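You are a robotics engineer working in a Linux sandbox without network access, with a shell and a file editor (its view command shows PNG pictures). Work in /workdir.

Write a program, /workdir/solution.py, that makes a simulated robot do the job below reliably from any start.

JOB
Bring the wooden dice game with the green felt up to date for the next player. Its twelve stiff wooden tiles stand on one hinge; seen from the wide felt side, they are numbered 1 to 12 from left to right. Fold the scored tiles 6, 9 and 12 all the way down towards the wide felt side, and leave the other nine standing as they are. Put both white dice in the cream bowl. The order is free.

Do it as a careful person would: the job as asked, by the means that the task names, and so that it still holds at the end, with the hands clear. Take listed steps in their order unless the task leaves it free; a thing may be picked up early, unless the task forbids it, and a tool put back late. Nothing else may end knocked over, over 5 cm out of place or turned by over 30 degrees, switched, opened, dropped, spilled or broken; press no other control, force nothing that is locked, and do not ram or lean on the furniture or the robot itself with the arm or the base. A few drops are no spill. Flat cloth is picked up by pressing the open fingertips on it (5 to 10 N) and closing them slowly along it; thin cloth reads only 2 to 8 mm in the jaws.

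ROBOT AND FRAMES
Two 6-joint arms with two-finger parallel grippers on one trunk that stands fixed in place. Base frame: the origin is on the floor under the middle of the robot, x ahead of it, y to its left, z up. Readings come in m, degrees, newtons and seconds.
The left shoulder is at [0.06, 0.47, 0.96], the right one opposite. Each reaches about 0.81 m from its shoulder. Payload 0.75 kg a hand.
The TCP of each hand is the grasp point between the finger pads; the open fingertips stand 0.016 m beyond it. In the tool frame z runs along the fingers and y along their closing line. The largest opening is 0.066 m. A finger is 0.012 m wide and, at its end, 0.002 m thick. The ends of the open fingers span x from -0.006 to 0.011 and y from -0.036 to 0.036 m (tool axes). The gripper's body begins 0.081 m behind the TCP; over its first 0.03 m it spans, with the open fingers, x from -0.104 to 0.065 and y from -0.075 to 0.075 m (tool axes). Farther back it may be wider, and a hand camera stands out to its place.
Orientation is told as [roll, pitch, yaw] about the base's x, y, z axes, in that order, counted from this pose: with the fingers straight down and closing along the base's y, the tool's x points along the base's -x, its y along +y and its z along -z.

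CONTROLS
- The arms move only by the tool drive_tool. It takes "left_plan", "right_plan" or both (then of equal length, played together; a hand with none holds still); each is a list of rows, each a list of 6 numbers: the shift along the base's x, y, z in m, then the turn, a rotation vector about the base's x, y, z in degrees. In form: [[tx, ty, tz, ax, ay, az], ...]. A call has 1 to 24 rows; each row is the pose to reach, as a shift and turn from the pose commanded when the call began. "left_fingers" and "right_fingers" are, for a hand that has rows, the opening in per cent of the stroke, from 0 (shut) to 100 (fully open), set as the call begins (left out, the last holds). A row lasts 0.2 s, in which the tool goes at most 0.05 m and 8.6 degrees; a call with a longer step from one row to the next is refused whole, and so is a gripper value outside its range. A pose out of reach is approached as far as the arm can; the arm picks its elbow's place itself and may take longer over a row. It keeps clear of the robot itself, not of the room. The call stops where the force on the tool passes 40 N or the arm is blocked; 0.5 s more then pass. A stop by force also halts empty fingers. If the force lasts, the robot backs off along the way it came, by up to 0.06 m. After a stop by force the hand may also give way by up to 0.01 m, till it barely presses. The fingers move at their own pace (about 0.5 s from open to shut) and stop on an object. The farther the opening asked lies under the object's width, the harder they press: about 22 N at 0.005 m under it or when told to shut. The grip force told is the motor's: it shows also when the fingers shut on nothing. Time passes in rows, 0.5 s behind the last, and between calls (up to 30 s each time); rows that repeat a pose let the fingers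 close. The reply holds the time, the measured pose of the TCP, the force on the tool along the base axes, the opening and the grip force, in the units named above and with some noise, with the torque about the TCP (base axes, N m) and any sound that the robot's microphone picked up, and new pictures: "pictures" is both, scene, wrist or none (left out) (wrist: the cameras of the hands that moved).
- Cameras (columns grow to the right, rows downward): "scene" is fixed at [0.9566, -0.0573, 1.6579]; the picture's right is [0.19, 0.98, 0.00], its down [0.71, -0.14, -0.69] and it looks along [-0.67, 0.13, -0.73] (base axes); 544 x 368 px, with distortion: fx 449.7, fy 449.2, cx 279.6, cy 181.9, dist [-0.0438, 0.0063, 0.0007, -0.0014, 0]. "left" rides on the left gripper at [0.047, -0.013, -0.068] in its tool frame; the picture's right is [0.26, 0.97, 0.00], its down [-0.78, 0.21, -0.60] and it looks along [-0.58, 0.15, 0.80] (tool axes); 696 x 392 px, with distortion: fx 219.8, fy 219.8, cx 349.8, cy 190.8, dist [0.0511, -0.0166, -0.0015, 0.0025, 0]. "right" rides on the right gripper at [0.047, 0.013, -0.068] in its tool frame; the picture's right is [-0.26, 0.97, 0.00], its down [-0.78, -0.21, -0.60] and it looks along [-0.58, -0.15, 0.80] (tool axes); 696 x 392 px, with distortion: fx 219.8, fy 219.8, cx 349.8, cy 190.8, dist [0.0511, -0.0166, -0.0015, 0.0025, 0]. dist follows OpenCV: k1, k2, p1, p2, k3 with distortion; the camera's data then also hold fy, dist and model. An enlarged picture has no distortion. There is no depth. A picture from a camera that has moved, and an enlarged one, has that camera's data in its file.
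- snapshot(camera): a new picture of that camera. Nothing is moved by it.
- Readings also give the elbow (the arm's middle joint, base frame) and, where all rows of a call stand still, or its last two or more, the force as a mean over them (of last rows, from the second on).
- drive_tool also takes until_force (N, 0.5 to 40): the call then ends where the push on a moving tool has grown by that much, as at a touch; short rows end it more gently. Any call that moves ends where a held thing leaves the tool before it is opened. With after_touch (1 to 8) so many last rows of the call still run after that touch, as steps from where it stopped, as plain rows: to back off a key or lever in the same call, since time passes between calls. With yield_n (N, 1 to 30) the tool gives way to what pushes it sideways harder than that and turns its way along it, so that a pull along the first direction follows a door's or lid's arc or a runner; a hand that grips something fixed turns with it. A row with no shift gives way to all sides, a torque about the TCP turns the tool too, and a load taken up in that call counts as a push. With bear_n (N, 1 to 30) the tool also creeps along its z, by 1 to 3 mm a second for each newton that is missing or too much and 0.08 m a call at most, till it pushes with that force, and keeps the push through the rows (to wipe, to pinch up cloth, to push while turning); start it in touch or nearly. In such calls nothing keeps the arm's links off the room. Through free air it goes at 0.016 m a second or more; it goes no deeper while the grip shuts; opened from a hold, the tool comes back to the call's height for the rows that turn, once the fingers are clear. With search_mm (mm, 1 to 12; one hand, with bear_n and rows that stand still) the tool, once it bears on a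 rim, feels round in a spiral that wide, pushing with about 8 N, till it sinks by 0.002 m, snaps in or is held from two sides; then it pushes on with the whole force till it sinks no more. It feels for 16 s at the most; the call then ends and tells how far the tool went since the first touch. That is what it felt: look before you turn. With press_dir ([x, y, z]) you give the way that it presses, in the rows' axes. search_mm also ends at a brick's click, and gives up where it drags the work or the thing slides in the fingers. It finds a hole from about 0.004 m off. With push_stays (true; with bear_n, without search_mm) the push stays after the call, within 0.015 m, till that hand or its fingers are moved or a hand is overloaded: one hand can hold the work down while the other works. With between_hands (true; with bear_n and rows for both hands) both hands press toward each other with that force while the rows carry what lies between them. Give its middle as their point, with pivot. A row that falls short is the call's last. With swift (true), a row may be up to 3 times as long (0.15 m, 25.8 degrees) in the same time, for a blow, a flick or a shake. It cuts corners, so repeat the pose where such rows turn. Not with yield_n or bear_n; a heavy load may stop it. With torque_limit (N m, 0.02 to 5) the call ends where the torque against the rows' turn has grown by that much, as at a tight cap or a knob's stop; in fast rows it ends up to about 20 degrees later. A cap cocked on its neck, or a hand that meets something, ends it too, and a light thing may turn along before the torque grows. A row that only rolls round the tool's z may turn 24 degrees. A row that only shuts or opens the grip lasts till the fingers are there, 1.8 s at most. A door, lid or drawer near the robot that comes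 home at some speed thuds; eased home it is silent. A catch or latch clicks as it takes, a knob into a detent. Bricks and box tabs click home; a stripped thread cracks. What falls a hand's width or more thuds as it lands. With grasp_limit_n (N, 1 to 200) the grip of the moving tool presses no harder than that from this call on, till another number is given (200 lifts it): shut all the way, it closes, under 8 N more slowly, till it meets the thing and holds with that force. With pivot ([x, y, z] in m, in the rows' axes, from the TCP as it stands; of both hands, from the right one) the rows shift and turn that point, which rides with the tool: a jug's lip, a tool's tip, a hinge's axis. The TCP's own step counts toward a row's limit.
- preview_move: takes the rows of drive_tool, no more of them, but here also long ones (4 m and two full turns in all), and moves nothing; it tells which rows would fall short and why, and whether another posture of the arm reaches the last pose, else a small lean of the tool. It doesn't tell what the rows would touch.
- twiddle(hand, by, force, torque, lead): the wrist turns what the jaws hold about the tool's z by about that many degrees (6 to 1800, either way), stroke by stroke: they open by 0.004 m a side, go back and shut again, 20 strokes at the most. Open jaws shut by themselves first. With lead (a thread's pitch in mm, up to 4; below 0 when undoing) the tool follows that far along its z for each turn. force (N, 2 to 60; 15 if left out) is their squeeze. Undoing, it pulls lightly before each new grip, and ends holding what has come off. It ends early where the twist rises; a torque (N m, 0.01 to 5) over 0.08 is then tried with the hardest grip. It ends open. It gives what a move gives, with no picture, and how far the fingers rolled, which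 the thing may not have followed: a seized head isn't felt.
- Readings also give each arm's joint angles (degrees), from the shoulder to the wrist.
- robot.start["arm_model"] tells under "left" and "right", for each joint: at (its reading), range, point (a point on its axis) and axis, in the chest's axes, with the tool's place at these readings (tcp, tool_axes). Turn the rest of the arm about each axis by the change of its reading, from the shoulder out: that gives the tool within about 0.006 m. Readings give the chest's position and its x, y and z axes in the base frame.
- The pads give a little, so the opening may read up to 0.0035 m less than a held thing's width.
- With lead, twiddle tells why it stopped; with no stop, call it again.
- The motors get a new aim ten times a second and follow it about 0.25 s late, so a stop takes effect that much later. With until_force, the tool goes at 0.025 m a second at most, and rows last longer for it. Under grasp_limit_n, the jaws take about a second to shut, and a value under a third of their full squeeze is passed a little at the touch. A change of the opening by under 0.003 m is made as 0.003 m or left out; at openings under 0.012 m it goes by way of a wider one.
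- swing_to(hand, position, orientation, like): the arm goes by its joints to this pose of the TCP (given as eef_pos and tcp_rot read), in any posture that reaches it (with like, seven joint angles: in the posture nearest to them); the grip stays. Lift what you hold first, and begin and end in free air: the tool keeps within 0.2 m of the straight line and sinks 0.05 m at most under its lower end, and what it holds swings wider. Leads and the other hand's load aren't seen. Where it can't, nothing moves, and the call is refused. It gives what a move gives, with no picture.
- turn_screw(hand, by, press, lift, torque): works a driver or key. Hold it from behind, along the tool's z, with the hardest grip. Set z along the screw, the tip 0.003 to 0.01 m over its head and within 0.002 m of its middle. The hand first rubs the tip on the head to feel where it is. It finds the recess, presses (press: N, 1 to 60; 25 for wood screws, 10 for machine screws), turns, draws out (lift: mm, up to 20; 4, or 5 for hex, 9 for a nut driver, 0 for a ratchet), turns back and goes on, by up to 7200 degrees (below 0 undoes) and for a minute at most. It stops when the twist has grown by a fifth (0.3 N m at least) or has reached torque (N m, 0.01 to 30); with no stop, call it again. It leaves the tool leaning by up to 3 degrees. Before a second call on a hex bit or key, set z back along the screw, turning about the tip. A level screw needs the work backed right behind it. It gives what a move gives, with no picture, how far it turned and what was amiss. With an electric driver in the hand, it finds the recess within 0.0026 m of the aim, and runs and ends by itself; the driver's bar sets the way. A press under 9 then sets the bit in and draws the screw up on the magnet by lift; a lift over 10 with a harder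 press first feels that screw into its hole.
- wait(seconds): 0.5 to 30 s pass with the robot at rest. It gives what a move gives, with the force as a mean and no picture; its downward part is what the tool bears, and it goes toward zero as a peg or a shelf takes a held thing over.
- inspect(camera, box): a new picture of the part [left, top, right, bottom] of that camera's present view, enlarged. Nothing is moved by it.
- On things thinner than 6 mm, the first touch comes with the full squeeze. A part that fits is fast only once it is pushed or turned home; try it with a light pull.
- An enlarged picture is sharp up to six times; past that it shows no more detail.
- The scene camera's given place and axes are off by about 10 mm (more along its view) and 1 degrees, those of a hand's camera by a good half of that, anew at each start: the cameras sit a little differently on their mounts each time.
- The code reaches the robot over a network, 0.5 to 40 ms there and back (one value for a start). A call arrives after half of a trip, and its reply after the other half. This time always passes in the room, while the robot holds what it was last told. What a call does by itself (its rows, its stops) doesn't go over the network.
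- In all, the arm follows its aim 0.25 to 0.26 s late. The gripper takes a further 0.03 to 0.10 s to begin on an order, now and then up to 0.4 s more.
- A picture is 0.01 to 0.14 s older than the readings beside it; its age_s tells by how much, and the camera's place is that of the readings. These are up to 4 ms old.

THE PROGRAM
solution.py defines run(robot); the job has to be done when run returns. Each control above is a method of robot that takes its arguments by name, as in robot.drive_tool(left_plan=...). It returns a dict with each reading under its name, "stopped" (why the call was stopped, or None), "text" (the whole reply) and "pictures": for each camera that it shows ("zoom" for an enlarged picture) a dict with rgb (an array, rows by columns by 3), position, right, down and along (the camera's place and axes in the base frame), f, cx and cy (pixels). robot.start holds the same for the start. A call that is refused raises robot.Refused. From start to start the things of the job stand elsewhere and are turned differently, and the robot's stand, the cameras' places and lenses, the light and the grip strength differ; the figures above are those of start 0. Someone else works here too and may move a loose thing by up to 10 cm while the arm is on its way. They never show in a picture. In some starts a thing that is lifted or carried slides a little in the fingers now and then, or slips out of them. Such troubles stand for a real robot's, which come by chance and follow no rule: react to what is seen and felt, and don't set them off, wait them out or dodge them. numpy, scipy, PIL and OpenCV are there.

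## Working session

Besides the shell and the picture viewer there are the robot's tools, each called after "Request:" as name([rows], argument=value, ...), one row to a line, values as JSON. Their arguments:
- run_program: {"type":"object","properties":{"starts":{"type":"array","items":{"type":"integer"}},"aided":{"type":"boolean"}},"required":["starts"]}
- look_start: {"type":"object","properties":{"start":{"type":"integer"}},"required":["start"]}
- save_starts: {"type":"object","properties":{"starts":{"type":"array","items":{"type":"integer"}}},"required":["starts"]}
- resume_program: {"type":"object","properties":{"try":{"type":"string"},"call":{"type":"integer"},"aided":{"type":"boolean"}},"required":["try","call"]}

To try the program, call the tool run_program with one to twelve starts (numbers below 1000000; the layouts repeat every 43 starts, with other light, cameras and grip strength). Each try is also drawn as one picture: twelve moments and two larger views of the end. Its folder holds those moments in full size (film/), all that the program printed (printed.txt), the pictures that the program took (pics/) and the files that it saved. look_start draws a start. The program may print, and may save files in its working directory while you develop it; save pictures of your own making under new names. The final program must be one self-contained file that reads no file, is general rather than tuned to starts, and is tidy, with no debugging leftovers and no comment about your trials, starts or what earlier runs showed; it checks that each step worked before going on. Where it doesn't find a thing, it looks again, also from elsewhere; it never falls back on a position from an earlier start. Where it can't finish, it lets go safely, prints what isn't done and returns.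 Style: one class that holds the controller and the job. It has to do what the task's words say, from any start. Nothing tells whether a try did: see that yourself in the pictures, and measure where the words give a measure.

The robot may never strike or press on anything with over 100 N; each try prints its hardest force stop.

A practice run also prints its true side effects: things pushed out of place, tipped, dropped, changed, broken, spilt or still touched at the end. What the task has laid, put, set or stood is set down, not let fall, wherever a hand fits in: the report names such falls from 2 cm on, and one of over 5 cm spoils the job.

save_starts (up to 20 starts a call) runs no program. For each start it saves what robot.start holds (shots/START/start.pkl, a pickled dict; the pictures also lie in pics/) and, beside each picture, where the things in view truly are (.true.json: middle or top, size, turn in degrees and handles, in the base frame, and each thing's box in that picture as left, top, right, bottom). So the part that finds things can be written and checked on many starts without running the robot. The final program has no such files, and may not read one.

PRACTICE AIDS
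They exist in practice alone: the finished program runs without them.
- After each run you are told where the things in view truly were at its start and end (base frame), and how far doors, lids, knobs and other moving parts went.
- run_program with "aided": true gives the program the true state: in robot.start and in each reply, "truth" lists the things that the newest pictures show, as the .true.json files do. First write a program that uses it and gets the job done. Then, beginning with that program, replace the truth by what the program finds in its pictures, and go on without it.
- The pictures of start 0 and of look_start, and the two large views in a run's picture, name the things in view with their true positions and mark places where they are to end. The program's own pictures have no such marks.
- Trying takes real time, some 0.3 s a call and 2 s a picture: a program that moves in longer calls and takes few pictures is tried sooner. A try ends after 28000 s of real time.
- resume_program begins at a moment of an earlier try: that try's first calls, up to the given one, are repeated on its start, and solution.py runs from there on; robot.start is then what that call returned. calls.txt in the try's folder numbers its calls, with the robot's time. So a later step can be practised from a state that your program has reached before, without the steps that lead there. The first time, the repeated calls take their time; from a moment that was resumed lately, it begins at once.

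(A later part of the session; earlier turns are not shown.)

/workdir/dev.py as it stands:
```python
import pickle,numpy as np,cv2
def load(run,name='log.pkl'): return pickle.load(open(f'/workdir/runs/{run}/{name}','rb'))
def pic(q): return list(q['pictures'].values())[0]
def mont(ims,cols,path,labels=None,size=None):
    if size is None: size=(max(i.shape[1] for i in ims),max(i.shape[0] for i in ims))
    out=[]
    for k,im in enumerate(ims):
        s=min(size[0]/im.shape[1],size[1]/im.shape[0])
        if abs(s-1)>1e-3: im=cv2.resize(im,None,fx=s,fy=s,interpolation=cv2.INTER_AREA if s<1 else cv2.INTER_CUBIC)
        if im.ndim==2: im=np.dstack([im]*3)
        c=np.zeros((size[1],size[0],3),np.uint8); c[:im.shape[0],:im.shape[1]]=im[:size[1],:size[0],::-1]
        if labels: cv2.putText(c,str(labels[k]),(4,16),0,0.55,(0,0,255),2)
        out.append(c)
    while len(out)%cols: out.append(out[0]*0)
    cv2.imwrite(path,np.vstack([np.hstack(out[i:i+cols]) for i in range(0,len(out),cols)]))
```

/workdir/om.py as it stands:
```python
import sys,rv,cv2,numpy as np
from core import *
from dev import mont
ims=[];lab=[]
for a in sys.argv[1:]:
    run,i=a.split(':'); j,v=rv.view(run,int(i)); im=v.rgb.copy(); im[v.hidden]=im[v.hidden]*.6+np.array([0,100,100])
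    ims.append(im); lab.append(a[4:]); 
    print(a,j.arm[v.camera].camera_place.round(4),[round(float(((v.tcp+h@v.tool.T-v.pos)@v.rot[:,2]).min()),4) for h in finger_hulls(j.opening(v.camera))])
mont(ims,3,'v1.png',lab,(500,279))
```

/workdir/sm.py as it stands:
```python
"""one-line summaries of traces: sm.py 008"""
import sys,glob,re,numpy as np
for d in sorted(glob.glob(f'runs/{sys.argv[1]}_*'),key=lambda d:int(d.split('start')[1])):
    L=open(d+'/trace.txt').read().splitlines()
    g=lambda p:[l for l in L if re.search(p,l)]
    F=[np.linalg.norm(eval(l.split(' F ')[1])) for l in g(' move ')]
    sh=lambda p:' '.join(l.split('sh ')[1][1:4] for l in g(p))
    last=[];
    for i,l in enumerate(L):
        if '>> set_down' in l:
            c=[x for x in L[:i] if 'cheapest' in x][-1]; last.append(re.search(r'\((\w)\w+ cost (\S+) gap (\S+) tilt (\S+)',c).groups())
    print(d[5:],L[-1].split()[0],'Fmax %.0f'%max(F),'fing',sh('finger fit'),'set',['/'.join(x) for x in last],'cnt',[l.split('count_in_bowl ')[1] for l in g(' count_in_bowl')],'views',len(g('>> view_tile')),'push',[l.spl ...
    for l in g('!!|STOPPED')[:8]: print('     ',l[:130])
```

Request:
run_program(starts=[25,2,20,1,10,27])

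```text
start 25: the program ran to its end; ended at 779 s after 630 calls; force stops 0; side effects: none; picture: runs/015_start25/film.png
truly, at the start (base frame, m): number twelve tile middle [0.508, -0.09, 0.967], turned to -0.0 degrees (shut 0.0, open 120.0); number nine tile middle [0.508, -0.168, 0.967], turned to -0.0 degrees (shut 0.0, open 120.0); number six tile middle [0.508, -0.246, 0.967], turned to -0.0 degrees (shut 0.0, open 120.0); dice middle [0.425, -0.118, 0.928], turned -156.0 degrees; bowl middle [0.53, 0.18, 0.951], turned 0.0 degrees; dice middle [0.458, 0.051, 0.928], turned 21.0 degrees; number eight tile middle [0.508, -0.194, 0.967], turned to -0.0 degrees (shut 0.0, open 120.0); number seven tile middle [0.508, -0.22, 0.967], turned to -0.0 degrees (shut 0.0, open 120.0); number ten tile middle [0.508, -0.142, 0.967], turned to -0.0 degrees (shut 0.0, open 120.0); number five tile middle [0.508, -0.272, 0.967], turned to -0.0 degrees (shut 0.0, open 120.0); number eleven tile middle [0.508, -0.116, 0.967], turned to -0.0 degrees (shut 0.0, open 120.0); number four tile middle [0.508, -0.298, 0.967], turned to -0.0 degrees (shut 0.0, open 120.0); number three tile middle [0.508, -0.324, 0.967], turned to -0.0 degrees (shut 0.0, open 120.0); number two tile middle [0.508, -0.35, 0.967], turned to -0.0 degrees (shut 0.0, open 120.0); number one tile middle [0.508, -0.376, 0.967], turned to -0.0 degrees (shut 0.0, open 120.0); dice game middle [0.585, -0.233, 0.937], turned 90.0 degrees
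truly, at the end (base frame, m): number twelve tile middle [0.535, -0.09, 0.944], turned to 120.0 degrees (shut 0.0, open 120.0); number nine tile middle [0.535, -0.168, 0.944], turned to 120.0 degrees (shut 0.0, open 120.0); number six tile middle [0.535, -0.246, 0.944], turned to 120.0 degrees (shut 0.0, open 120.0); dice middle [0.425, -0.118, 0.928], turned -156.0 degrees; bowl middle [0.53, 0.18, 0.951], turned 0.0 degrees; dice middle [0.458, 0.051, 0.928], turned 21.0 degrees; number one tile middle [0.508, -0.376, 0.967], turned to -0.0 degrees (shut 0.0, open 120.0); number two tile middle [0.508, -0.35, 0.967], turned to -0.0 degrees (shut 0.0, open 120.0); number three tile middle [0.508, -0.324, 0.967], turned to -0.0 degrees (shut 0.0, open 120.0); number four tile middle [0.508, -0.298, 0.967], turned to -0.0 degrees (shut 0.0, open 120.0); number five tile middle [0.508, -0.272, 0.967], turned to -0.0 degrees (shut 0.0, open 120.0); number seven tile middle [0.508, -0.22, 0.967], turned to -0.0 degrees (shut 0.0, open 120.0); number eight tile middle [0.508, -0.194, 0.967], turned to -0.0 degrees (shut 0.0, open 120.0); number ten tile middle [0.508, -0.142, 0.967], turned to -0.0 degrees (shut 0.0, open 120.0); dice game middle [0.585, -0.233, 0.937], turned 90.0 degrees
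truly, parts that move: number twelve tile turns from 0 (shut) to 120 (open) degrees: -0 at the start, -0 to 120 on the way, 120 at the end; number nine tile turns from 0 (shut) to 120 (open) degrees: -0 at the start, -0 to 120 on the way, 120 at the end; number six tile turns from 0 (shut) to 120 (open) degrees: -0 at the start, -0 to 120 on the way, 120 at the end; number eight tile turns from 0 (shut) to 120 (open) degrees: -0 at the start, -0 to -0 on the way, -0 at the end; number seven tile turns from 0 (shut) to 120 (open) degrees: -0 at the start, -0 to -0 on the way, -0 at the end; number ten tile turns from 0 (shut) to 120 (open) degrees: -0 at the start, -0 to -0 on the way, -0 at the end; number five tile turns from 0 (shut) to 120 (open) degrees: -0 at the start, -0 to -0 on the way, -0 at the end; number eleven tile turns from 0 (shut) to 120 (open) degrees: -0 at the start, -0 to -0 on the way, -0 at the end
Trouble: the bowl is not found
Trouble: the bowl is not found
Trouble: the bowl is not found
Trouble: the bowl is not found
Trouble: the bowl is not found
Trouble: the bowl is not found
Trouble: the bowl is not found
Trouble: the bowl is not found
Trouble: the bowl is not found
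Trouble: the bowl is not found
Trouble: the bowl is not found
Trouble: the bowl is not found
Not done: only 0 of the dice are seen in the bowl

start 2: the program ran to its end; ended at 230 s after 212 calls; force stops 0; side effects: none; picture: runs/015_start2/film.png
truly, at the start (base frame, m): number twelve tile middle [0.487, -0.14, 0.967], turned to -0.0 degrees (shut 0.0, open 120.0); number nine tile middle [0.487, -0.218, 0.967], turned to -0.0 degrees (shut 0.0, open 120.0); number six tile middle [0.487, -0.296, 0.967], turned to -0.0 degrees (shut 0.0, open 120.0); dice middle [0.386, 0.036, 0.928], turned -167.0 degrees; bowl middle [0.584, -0.003, 0.951], turned -128.0 degrees; dice middle [0.542, 0.175, 0.928], turned 165.0 degrees; number eight tile middle [0.487, -0.244, 0.967], turned to -0.0 degrees (shut 0.0, open 120.0); number seven tile middle [0.487, -0.27, 0.967], turned to -0.0 degrees (shut 0.0, open 120.0); number ten tile middle [0.487, -0.192, 0.967], turned to -0.0 degrees (shut 0.0, open 120.0); number eleven tile middle [0.487, -0.166, 0.967], turned to -0.0 degrees (shut 0.0, open 120.0); number five tile middle [0.487, -0.322, 0.967], turned to -0.0 degrees (shut 0.0, open 120.0); number four tile middle [0.487, -0.348, 0.967], turned to -0.0 degrees (shut 0.0, open 120.0); number three tile middle [0.487, -0.374, 0.967], turned to -0.0 degrees (shut 0.0, open 120.0); number two tile middle [0.487, -0.4, 0.967], turned to -0.0 degrees (shut 0.0, open 120.0); number one tile middle [0.487, -0.426, 0.967], turned to -0.0 degrees (shut 0.0, open 120.0); dice game middle [0.564, -0.283, 0.937], turned 90.0 degrees
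truly, at the end (base frame, m): number twelve tile middle [0.514, -0.14, 0.944], turned to 120.0 degrees (shut 0.0, open 120.0); number nine tile middle [0.514, -0.218, 0.944], turned to 120.0 degrees (shut 0.0, open 120.0); number six tile middle [0.514, -0.296, 0.944], turned to 120.0 degrees (shut 0.0, open 120.0); dice middle [0.535, 0.016, 0.935], turned -134.0 degrees; bowl middle [0.557, 0.02, 0.951], turned -131.0 degrees; dice middle [0.567, 0.011, 0.935], turned 136.0 degrees; number one tile middle [0.487, -0.426, 0.967], turned to -0.0 degrees (shut 0.0, open 120.0); number two tile middle [0.487, -0.4, 0.967], turned to -0.0 degrees (shut 0.0, open 120.0); number three tile middle [0.487, -0.374, 0.967], turned to -0.0 degrees (shut 0.0, open 120.0); number four tile middle [0.487, -0.348, 0.967], turned to -0.0 degrees (shut 0.0, open 120.0); number five tile middle [0.487, -0.322, 0.967], turned to -0.0 degrees (shut 0.0, open 120.0); number seven tile middle [0.487, -0.27, 0.967], turned to -0.0 degrees (shut 0.0, open 120.0); number eight tile middle [0.487, -0.244, 0.967], turned to -0.0 degrees (shut 0.0, open 120.0); number ten tile middle [0.487, -0.192, 0.967], turned to -0.0 degrees (shut 0.0, open 120.0); dice game middle [0.564, -0.283, 0.937], turned 90.0 degrees; number eleven tile middle [0.487, -0.166, 0.967], turned to -0.0 degrees (shut 0.0, open 120.0)
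truly, parts that move: number twelve tile turns from 0 (shut) to 120 (open) degrees: -0 at the start, -0 to 120 on the way, 120 at the end; number nine tile turns from 0 (shut) to 120 (open) degrees: -0 at the start, -0 to 120 on the way, 120 at the end; number six tile turns from 0 (shut) to 120 (open) degrees: -0 at the start, -0 to 120 on the way, 120 at the end; number eight tile turns from 0 (shut) to 120 (open) degrees: -0 at the start, -0 to -0 on the way, -0 at the end; number seven tile turns from 0 (shut) to 120 (open) degrees: -0 at the start, -0 to -0 on the way, -0 at the end; number ten tile turns from 0 (shut) to 120 (open) degrees: -0 at the start, -0 to -0 on the way, -0 at the end; number eleven tile turns from 0 (shut) to 120 (open) degrees: -0 at the start, -0 to -0 on the way, -0 at the end; number five tile turns from 0 (shut) to 120 (open) degrees: -0 at the start, -0 to -0 on the way, -0 at the end
Trouble: the die is not where it was seen
Done.

start 20: the program ran to its end; ended at 232 s after 189 calls; force stops 0; side effects: none; picture: runs/015_start20/film.png
truly, at the start (base frame, m): number twelve tile middle [0.48, -0.09, 0.967], turned to -0.0 degrees (shut 0.0, open 120.0); number nine tile middle [0.48, -0.168, 0.967], turned to -0.0 degrees (shut 0.0, open 120.0); number six tile middle [0.48, -0.246, 0.967], turned to -0.0 degrees (shut 0.0, open 120.0); dice middle [0.314, -0.005, 0.928], turned 61.0 degrees; bowl middle [0.601, 0.047, 0.951], turned 145.0 degrees; dice middle [0.295, 0.142, 0.928], turned -114.0 degrees; number seven tile middle [0.48, -0.22, 0.967], turned to -0.0 degrees (shut 0.0, open 120.0); number eight tile middle [0.48, -0.194, 0.967], turned to -0.0 degrees (shut 0.0, open 120.0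); number five tile middle [0.48, -0.272, 0.967], turned to -0.0 degrees (shut 0.0, open 120.0); number four tile middle [0.48, -0.298, 0.967], turned to -0.0 degrees (shut 0.0, open 120.0); number ten tile middle [0.48, -0.142, 0.967], turned to -0.0 degrees (shut 0.0, open 120.0); number three tile middle [0.48, -0.324, 0.967], turned to -0.0 degrees (shut 0.0, open 120.0); number eleven tile middle [0.48, -0.116, 0.967], turned to -0.0 degrees (shut 0.0, open 120.0); number two tile middle [0.48, -0.35, 0.967], turned to -0.0 degrees (shut 0.0, open 120.0); number one tile middle [0.48, -0.376, 0.967], turned to -0.0 degrees (shut 0.0, open 120.0); dice game middle [0.557, -0.233, 0.937], turned 90.0 degrees
truly, at the end (base frame, m): number twelve tile middle [0.507, -0.09, 0.944], turned to 120.0 degrees (shut 0.0, open 120.0); number nine tile middle [0.507, -0.168, 0.944], turned to 120.0 degrees (shut 0.0, open 120.0); number six tile middle [0.507, -0.246, 0.944], turned to 120.0 degrees (shut 0.0, open 120.0); dice middle [0.597, 0.05, 0.935], turned 138.0 degrees; bowl middle [0.589, 0.056, 0.951], turned 144.0 degrees; dice middle [0.569, 0.048, 0.935], turned -115.0 degrees; number one tile middle [0.48, -0.376, 0.967], turned to -0.0 degrees (shut 0.0, open 120.0); number two tile middle [0.48, -0.35, 0.967], turned to -0.0 degrees (shut 0.0, open 120.0); number three tile middle [0.48, -0.324, 0.967], turned to -0.0 degrees (shut 0.0, open 120.0); number four tile middle [0.48, -0.298, 0.967], turned to -0.0 degrees (shut 0.0, open 120.0); number five tile middle [0.48, -0.272, 0.967], turned to -0.0 degrees (shut 0.0, open 120.0); number seven tile middle [0.48, -0.22, 0.967], turned to -0.0 degrees (shut 0.0, open 120.0); number eight tile middle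 [0.48, -0.194, 0.967], turned to -0.0 degrees (shut 0.0, open 120.0); number ten tile middle [0.48, -0.142, 0.967], turned to -0.0 degrees (shut 0.0, open 120.0); dice game middle [0.557, -0.233, 0.937], turned 90.0 degrees; number eleven tile middle [0.48, -0.116, 0.967], turned to -0.0 degrees (shut 0.0, open 120.0)
truly, parts that move: number twelve tile turns from 0 (shut) to 120 (open) degrees: -0 at the start, -0 to 120 on the way, 120 at the end; number nine tile turns from 0 (shut) to 120 (open) degrees: -0 at the start, -0 to 120 on the way, 120 at the end; number six tile turns from 0 (shut) to 120 (open) degrees: -0 at the start, -0 to 120 on the way, 120 at the end; number seven tile turns from 0 (shut) to 120 (open) degrees: -0 at the start, -0 to -0 on the way, -0 at the end; number eight tile turns from 0 (shut) to 120 (open) degrees: -0 at the start, -0 to -0 on the way, -0 at the end; number five tile turns from 0 (shut) to 120 (open) degrees: -0 at the start, -0 to -0 on the way, -0 at the end; number four tile turns from 0 (shut) to 120 (open) degrees: -0 at the start, -0 to -0 on the way, -0 at the end; number ten tile turns from 0 (shut) to 120 (open) degrees: -0 at the start, -0 to -0 on the way, -0 at the end
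Trouble: the die is not where it was seen
Done.

start 1: the program ran to its end; ended at 602 s after 733 calls; force stops 0; side effects: none; picture: runs/015_start1/film.png
truly, at the start (base frame, m): number twelve tile middle [0.423, -0.233, 0.967], turned to -0.0 degrees (shut 0.0, open 120.0); number nine tile middle [0.423, -0.311, 0.967], turned to -0.0 degrees (shut 0.0, open 120.0); number six tile middle [0.423, -0.389, 0.967], turned to -0.0 degrees (shut 0.0, open 120.0); dice middle [0.34, -0.194, 0.928], turned -157.0 degrees; bowl middle [0.473, -0.038, 0.951], turned -159.0 degrees; dice middle [0.32, 0.046, 0.928], turned -120.0 degrees; number ten tile middle [0.423, -0.285, 0.967], turned to -0.0 degrees (shut 0.0, open 120.0); number eight tile middle [0.423, -0.337, 0.967], turned to -0.0 degrees (shut 0.0, open 120.0); number eleven tile middle [0.423, -0.259, 0.967], turned to -0.0 degrees (shut 0.0, open 120.0); number seven tile middle [0.423, -0.363, 0.967], turned to -0.0 degrees (shut 0.0, open 120.0); number five tile middle [0.423, -0.415, 0.967], turned to -0.0 degrees (shut 0.0, open 120.0); number four tile middle [0.423, -0.441, 0.967], turned to -0.0 degrees (shut 0.0, open 120.0); number three tile middle [0.423, -0.467, 0.967], turned to -0.0 degrees (shut 0.0, open 120.0); number two tile middle [0.423, -0.493, 0.967], turned to -0.0 degrees (shut 0.0, open 120.0); number one tile middle [0.423, -0.519, 0.967], turned to -0.0 degrees (shut 0.0, open 120.0); dice game middle [0.5, -0.376, 0.937], turned 90.0 degrees
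truly, at the end (base frame, m): number twelve tile middle [0.45, -0.233, 0.944], turned to 120.0 degrees (shut 0.0, open 120.0); number nine tile middle [0.45, -0.311, 0.944], turned to 120.0 degrees (shut 0.0, open 120.0); number six tile middle [0.45, -0.389, 0.944], turned to 120.0 degrees (shut 0.0, open 120.0); dice middle [0.332, -0.2, 0.928], turned -136.0 degrees; bowl middle [0.473, -0.038, 0.951], turned -159.0 degrees; dice middle [0.32, 0.046, 0.928], turned -120.0 degrees; number three tile middle [0.423, -0.467, 0.967], turned to -0.0 degrees (shut 0.0, open 120.0); number two tile middle [0.423, -0.493, 0.967], turned to -0.0 degrees (shut 0.0, open 120.0); number four tile middle [0.423, -0.441, 0.967], turned to -0.0 degrees (shut 0.0, open 120.0); number one tile middle [0.423, -0.519, 0.967], turned to -0.0 degrees (shut 0.0, open 120.0); number five tile middle [0.423, -0.415, 0.967], turned to -0.0 degrees (shut 0.0, open 120.0); number seven tile middle [0.423, -0.363, 0.967], turned to -0.0 degrees (shut 0.0, open 120.0); number eight tile middle [0.423, -0.337, 0.967], turned to -0.0 degrees (shut 0.0, open 120.0); number ten tile middle [0.423, -0.285, 0.967], turned to -0.0 degrees (shut 0.0, open 120.0); number eleven tile middle [0.423, -0.259, 0.967], turned to -0.0 degrees (shut 0.0, open 120.0); dice game middle [0.5, -0.376, 0.937], turned 90.0 degrees
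truly, parts that move: number twelve tile turns from 0 (shut) to 120 (open) degrees: -0 at the start, -0 to 120 on the way, 120 at the end; number nine tile turns from 0 (shut) to 120 (open) degrees: -0 at the start, -0 to 120 on the way, 120 at the end; number six tile turns from 0 (shut) to 120 (open) degrees: -0 at the start, -0 to 120 on the way, 120 at the end; number ten tile turns from 0 (shut) to 120 (open) degrees: -0 at the start, -0 to -0 on the way, -0 at the end; number eight tile turns from 0 (shut) to 120 (open) degrees: -0 at the start, -0 to -0 on the way, -0 at the end; number eleven tile turns from 0 (shut) to 120 (open) degrees: -0 at the start, -0 to -0 on the way, -0 at the end; number seven tile turns from 0 (shut) to 120 (open) degrees: -0 at the start, -0 to -0 on the way, -0 at the end; number five tile turns from 0 (shut) to 120 (open) degrees: -0 at the start, -0 to -0 on the way, -0 at the end
Trouble: no way into the bowl is found
Trouble: no way into the bowl is found
Trouble: no way into the bowl is found
Trouble: no way into the bowl is found
Trouble: no way into the bowl is found
Trouble: no way into the bowl is found
Trouble: no way into the bowl is found
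Trouble: no way into the bowl is found
Trouble: no way into the bowl is found
Trouble: no way into the bowl is found
Trouble: no way into the bowl is found
Trouble: no way into the bowl is found
Not done: only 0 of the dice are seen in the bowl

start 10: the program ran to its end; ended at 160 s after 161 calls; force stops 0; side effects: none; picture: runs/015_start10/film.png
truly, at the start (base frame, m): number twelve tile middle [0.423, -0.243, 0.967], turned to -0.0 degrees (shut 0.0, open 120.0); number nine tile middle [0.423, -0.321, 0.967], turned to -0.0 degrees (shut 0.0, open 120.0); number six tile middle [0.423, -0.399, 0.967], turned to -0.0 degrees (shut 0.0, open 120.0); dice middle [0.312, -0.241, 0.928], turned -19.0 degrees; bowl middle [0.415, -0.047, 0.951], turned -77.0 degrees; dice middle [0.422, 0.065, 0.928], turned 138.0 degrees; number eight tile middle [0.423, -0.347, 0.967], turned to -0.0 degrees (shut 0.0, open 120.0); number seven tile middle [0.423, -0.373, 0.967], turned to -0.0 degrees (shut 0.0, open 120.0); number ten tile middle [0.423, -0.295, 0.967], turned to -0.0 degrees (shut 0.0, open 120.0); number eleven tile middle [0.423, -0.269, 0.967], turned to -0.0 degrees (shut 0.0, open 120.0); number five tile middle [0.423, -0.425, 0.967], turned to -0.0 degrees (shut 0.0, open 120.0); number four tile middle [0.423, -0.451, 0.967], turned to -0.0 degrees (shut 0.0, open 120.0); number three tile middle [0.423, -0.477, 0.967], turned to -0.0 degrees (shut 0.0, open 120.0); number two tile middle [0.423, -0.503, 0.967], turned to -0.0 degrees (shut 0.0, open 120.0); number one tile middle [0.423, -0.529, 0.967], turned to -0.0 degrees (shut 0.0, open 120.0); dice game middle [0.5, -0.386, 0.937], turned 90.0 degrees
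truly, at the end (base frame, m): number twelve tile middle [0.45, -0.243, 0.944], turned to 120.0 degrees (shut 0.0, open 120.0); number nine tile middle [0.45, -0.321, 0.944], turned to 120.0 degrees (shut 0.0, open 120.0); number six tile middle [0.45, -0.399, 0.944], turned to 120.0 degrees (shut 0.0, open 120.0); dice middle [0.413, -0.051, 0.935], turned -29.0 degrees; bowl middle [0.416, -0.046, 0.951], turned -76.0 degrees; dice middle [0.409, -0.031, 0.935], turned 110.0 degrees; number three tile middle [0.423, -0.477, 0.967], turned to -0.0 degrees (shut 0.0, open 120.0); number four tile middle [0.423, -0.451, 0.967], turned to -0.0 degrees (shut 0.0, open 120.0); number two tile middle [0.423, -0.503, 0.967], turned to -0.0 degrees (shut 0.0, open 120.0); number five tile middle [0.423, -0.425, 0.967], turned to -0.0 degrees (shut 0.0, open 120.0); number one tile middle [0.423, -0.529, 0.967], turned to -0.0 degrees (shut 0.0, open 120.0); number seven tile middle [0.423, -0.373, 0.967], turned to -0.0 degrees (shut 0.0, open 120.0); number eight tile middle [0.423, -0.347, 0.967], turned to -0.0 degrees (shut 0.0, open 120.0); number ten tile middle [0.423, -0.295, 0.967], turned to -0.0 degrees (shut 0.0, open 120.0); number eleven tile middle [0.423, -0.269, 0.967], turned to -0.0 degrees (shut 0.0, open 120.0); dice game middle [0.5, -0.386, 0.937], turned 90.0 degrees
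truly, parts that move: number twelve tile turns from 0 (shut) to 120 (open) degrees: -0 at the start, -0 to 120 on the way, 120 at the end; number nine tile turns from 0 (shut) to 120 (open) degrees: -0 at the start, -0 to 120 on the way, 120 at the end; number six tile turns from 0 (shut) to 120 (open) degrees: -0 at the start, -0 to 120 on the way, 120 at the end; number eight tile turns from 0 (shut) to 120 (open) degrees: -0 at the start, -0 to -0 on the way, -0 at the end; number seven tile turns from 0 (shut) to 120 (open) degrees: -0 at the start, -0 to -0 on the way, -0 at the end; number ten tile turns from 0 (shut) to 120 (open) degrees: -0 at the start, -0 to -0 on the way, -0 at the end; number eleven tile turns from 0 (shut) to 120 (open) degrees: -0 at the start, -0 to -0 on the way, -0 at the end; number five tile turns from 0 (shut) to 120 (open) degrees: -0 at the start, -0 to -0 on the way, -0 at the end
Done.

start 27: the program ran to its end; ended at 194 s after 194 calls; force stops 0; side effects: none; picture: runs/015_start27/film.png
truly, at the start (base frame, m): number twelve tile middle [0.462, -0.09, 0.967], turned to -0.0 degrees (shut 0.0, open 120.0); number nine tile middle [0.462, -0.168, 0.967], turned to -0.0 degrees (shut 0.0, open 120.0); number six tile middle [0.462, -0.246, 0.967], turned to -0.0 degrees (shut 0.0, open 120.0); dice middle [0.318, 0.032, 0.928], turned 106.0 degrees; bowl middle [0.595, 0.125, 0.951], turned -78.0 degrees; dice middle [0.398, 0.07, 0.928], turned 100.0 degrees; number seven tile middle [0.462, -0.22, 0.967], turned to -0.0 degrees (shut 0.0, open 120.0); number eight tile middle [0.462, -0.194, 0.967], turned to -0.0 degrees (shut 0.0, open 120.0); number five tile middle [0.462, -0.272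, 0.967], turned to -0.0 degrees (shut 0.0, open 120.0); number four tile middle [0.462, -0.298, 0.967], turned to -0.0 degrees (shut 0.0, open 120.0); number ten tile middle [0.462, -0.142, 0.967], turned to -0.0 degrees (shut 0.0, open 120.0); number three tile middle [0.462, -0.324, 0.967], turned to -0.0 degrees (shut 0.0, open 120.0); number eleven tile middle [0.462, -0.116, 0.967], turned to -0.0 degrees (shut 0.0, open 120.0); number two tile middle [0.462, -0.35, 0.967], turned to -0.0 degrees (shut 0.0, open 120.0); number one tile middle [0.462, -0.376, 0.967], turned to -0.0 degrees (shut 0.0, open 120.0); dice game middle [0.539, -0.233, 0.937], turned 90.0 degrees
truly, at the end (base frame, m): number twelve tile middle [0.489, -0.09, 0.944], turned to 120.0 degrees (shut 0.0, open 120.0); number nine tile middle [0.489, -0.168, 0.944], turned to 120.0 degrees (shut 0.0, open 120.0); number six tile middle [0.489, -0.246, 0.944], turned to 120.0 degrees (shut 0.0, open 120.0); dice middle [0.61, 0.121, 0.935], turned 146.0 degrees; bowl middle [0.595, 0.125, 0.951], turned -78.0 degrees; dice middle [0.597, 0.132, 0.935], turned -129.0 degrees; number one tile middle [0.462, -0.376, 0.967], turned to -0.0 degrees (shut 0.0, open 120.0); number two tile middle [0.462, -0.35, 0.967], turned to -0.0 degrees (shut 0.0, open 120.0); number three tile middle [0.462, -0.324, 0.967], turned to -0.0 degrees (shut 0.0, open 120.0); number four tile middle [0.462, -0.298, 0.967], turned to -0.0 degrees (shut 0.0, open 120.0); number five tile middle [0.462, -0.272, 0.967], turned to -0.0 degrees (shut 0.0, open 120.0); number seven tile middle [0.462, -0.22, 0.967], turned to -0.0 degrees (shut 0.0, open 120.0); number eight tile middle [0.462, -0.194, 0.967], turned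 to -0.0 degrees (shut 0.0, open 120.0); dice game middle [0.539, -0.233, 0.937], turned 90.0 degrees; number ten tile middle [0.462, -0.142, 0.967], turned to -0.0 degrees (shut 0.0, open 120.0)
truly, parts that move: number twelve tile turns from 0 (shut) to 120 (open) degrees: -0 at the start, -0 to 120 on the way, 120 at the end; number nine tile turns from 0 (shut) to 120 (open) degrees: -0 at the start, -0 to 120 on the way, 120 at the end; number six tile turns from 0 (shut) to 120 (open) degrees: -0 at the start, -0 to 120 on the way, 120 at the end; number seven tile turns from 0 (shut) to 120 (open) degrees: -0 at the start, -0 to -0 on the way, -0 at the end; number eight tile turns from 0 (shut) to 120 (open) degrees: -0 at the start, -0 to -0 on the way, -0 at the end; number five tile turns from 0 (shut) to 120 (open) degrees: -0 at the start, -0 to -0 on the way, -0 at the end; number four tile turns from 0 (shut) to 120 (open) degrees: -0 at the start, -0 to -0 on the way, -0 at the end; number ten tile turns from 0 (shut) to 120 (open) degrees: -0 at the start, -0 to -0 on the way, -0 at the end
Done.
```

```bash
cd /workdir && python3 sm.py 015 | grep -v '!!' | cut -c1-220; grep -v "steer\|grip" runs/015_start25/trace.txt | sed -n '/>> find_bowl/,$p' | head -14 | cut -c1-150; grep -v "steer\|grip" runs/015_start1/trace.txt | sed -n '/>> put_in_bowl/,$p' | head -14 | cut -c1-150; ./py om.py 015_start25:6 015_start25:7 015_start1:14
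```

```text
015_start1 733/285 Fmax 32 fing .00 .94 set ['r/0.0/15.3/0', 'r/0.0/14.7/0', 'r/0.0/15.8/0', 'r/0.0/15.3/0', 'r/0.0/16.6/0', 'r/0.0/16.1/0', 'r/0.0/16.5/0', 'r/0.0/16.3/0', 'r/0.0/16.1/0', 'r/0.0/16.9/0', 'r/0.0/18.2/0',
015_start2 212/60 Fmax 34 fing .00 .88 set ['l/17.2/2.1/45', 'l/14.9/3.0/33'] cnt ['1 -> 1', '2 -> 2'] views 5 push ['12', '9', '6'] failfit b3 g0 d3 reads 5
015_start10 161/48 Fmax 32 fing .00 .91 set ['r/0.7/11.1/12', 'l/6.3/7.7/21'] cnt ['1 -> 1', '2 -> 2'] views 5 push ['12', '9', '6'] failfit b0 g0 d1 reads 5
015_start20 189/53 Fmax 35 fing .00 .90 set ['l/9.7/7.2/36', 'l/12.8/3.0/33'] cnt ['1 -> 1', '2 -> 2'] views 6 push ['12', '9', '6'] failfit b0 g0 d3 reads 6
015_start25 630/184 Fmax 34 fing .00 .93 set [] cnt [] views 6 push ['12', '9', '6'] failfit b156 g0 d0 reads 6
015_start27 194/63 Fmax 34 fing .00 .85 set ['l/2.9/8.2/24', 'l/4.8/7.7/21'] cnt ['1 -> 1', '2 -> 2'] views 6 push ['12', '9', '6'] failfit b1 g0 d15 reads 6
9/4 >> find_bowl
10/5     rim_ou fit([0.551, 0.1737, 0.9312] yaw -0 skew [-0.5, 0.5, -0.0] n 117 sh 0.97)
10/5 fit_bowl scene True [0.551, 0.1737, 0.9312]
12/5 move left [0.5211, 0.1917, 1.0612] err [0.4, -1.8, -1.4] F [0.0, 0.0, -9.0]
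14/6     rim_ou fit([0.5211, 0.1857, 0.9295] yaw -0 skew [0.0, -0.0, 0.0] n 1 sh 0.17)
14/6 fit_bowl left False [0.551, 0.1737, 0.9312]
15/6 move left [0.5161, 0.1717, 1.0612] err [-0.8, 0.9, 0.0] F [-22.0, 15.0, -14.0]
17/7     rim_ou fit([0.5375, 0.1772, 0.9231] yaw -0 skew [0.1, 0.1, 0.0] n 4 sh 0.50)
17/7 fit_bowl left False [0.551, 0.1737, 0.9312]
19/7 move left [0.5365, 0.2055, 1.0612] err [0.0, -0.6, 1.5] F [18.0, -10.0, 11.0]
21/8     rim_ou fit([0.5333, 0.1785, 0.9285] yaw -0 skew [0.1, -0.1, -0.0] n 5 sh 1.00)
21/8 fit_bowl left False [0.551, 0.1737, 0.9312]
22/8 move right [0.42, -0.28, 1.1275] err [-0.8, 0.9, -1.4] F [19.0, 10.0, 10.0]
24/9     rim_ou fit([0.7554, -0.2651, 0.9287] yaw 0 skew [0.4, -0.0, 0.0] n 38 sh 0.32)
37/17 >> put_in_bowl right
37/17 cheapest plan(right cost 1.5 gap 10.1 tilt 21 head 47 end [0.4772, -0.0286, 0.9379])
39/17 move right [0.4511, -0.0562, 1.0368] err [2.7, 1.6, -0.1] F [-0.0, -0.0, -8.0]
41/18     rim_ou fit([0.4706, -0.0352, 0.9214] yaw 0 skew [-0.5, 0.0, 0.0] n 41 sh 0.93)
41/18 fit_bowl right False [0.4706, -0.0356, 0.9221]
42/19     rim_ou fit([0.497, -0.025, 0.935] yaw -0 skew [-0.2, 0.9, 0.0] n 116 sh 0.97)
42/19 fit_bowl scene True [0.497, -0.025, 0.935]
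42/19 cheapest plan(right cost 2.5 gap 8.2 tilt 24 head 46 end [0.4982, -0.0157, 0.9539])
43/19 move right [0.4723, -0.042, 1.0368] err [-1.5, -2.2, -3.2] F [-17.0, -18.0, -8.0]
45/20     rim_ou fit([0.4706, -0.0358, 0.9214] yaw 0 skew [-0.4, -0.2, 0.0] n 41 sh 1.00)
45/20 fit_bowl right False [0.497, -0.025, 0.935]
46/21     rim_ou fit([0.4984, -0.0226, 0.9301] yaw -0 skew [-0.5, 1.1, 0.0] n 108 sh 0.90)
46/21 fit_bowl scene True [0.4984, -0.0226, 0.9301]
46/21 cheapest plan(right cost 2.6 gap 8.2 tilt 24 head 46 end [0.4996, -0.0133, 0.9489])
015_start25:6 [ 0.038  -0.0068 -0.0576] [0.0206, -0.0008, 0.0338, 0.0138]
015_start25:7 [ 0.038  -0.0068 -0.0576] [0.0206, -0.0008, 0.0338, 0.0138]
015_start1:14 [ 0.0352  0.0121 -0.0557] [0.0297, 0.0098, 0.02, -0.0013]
```

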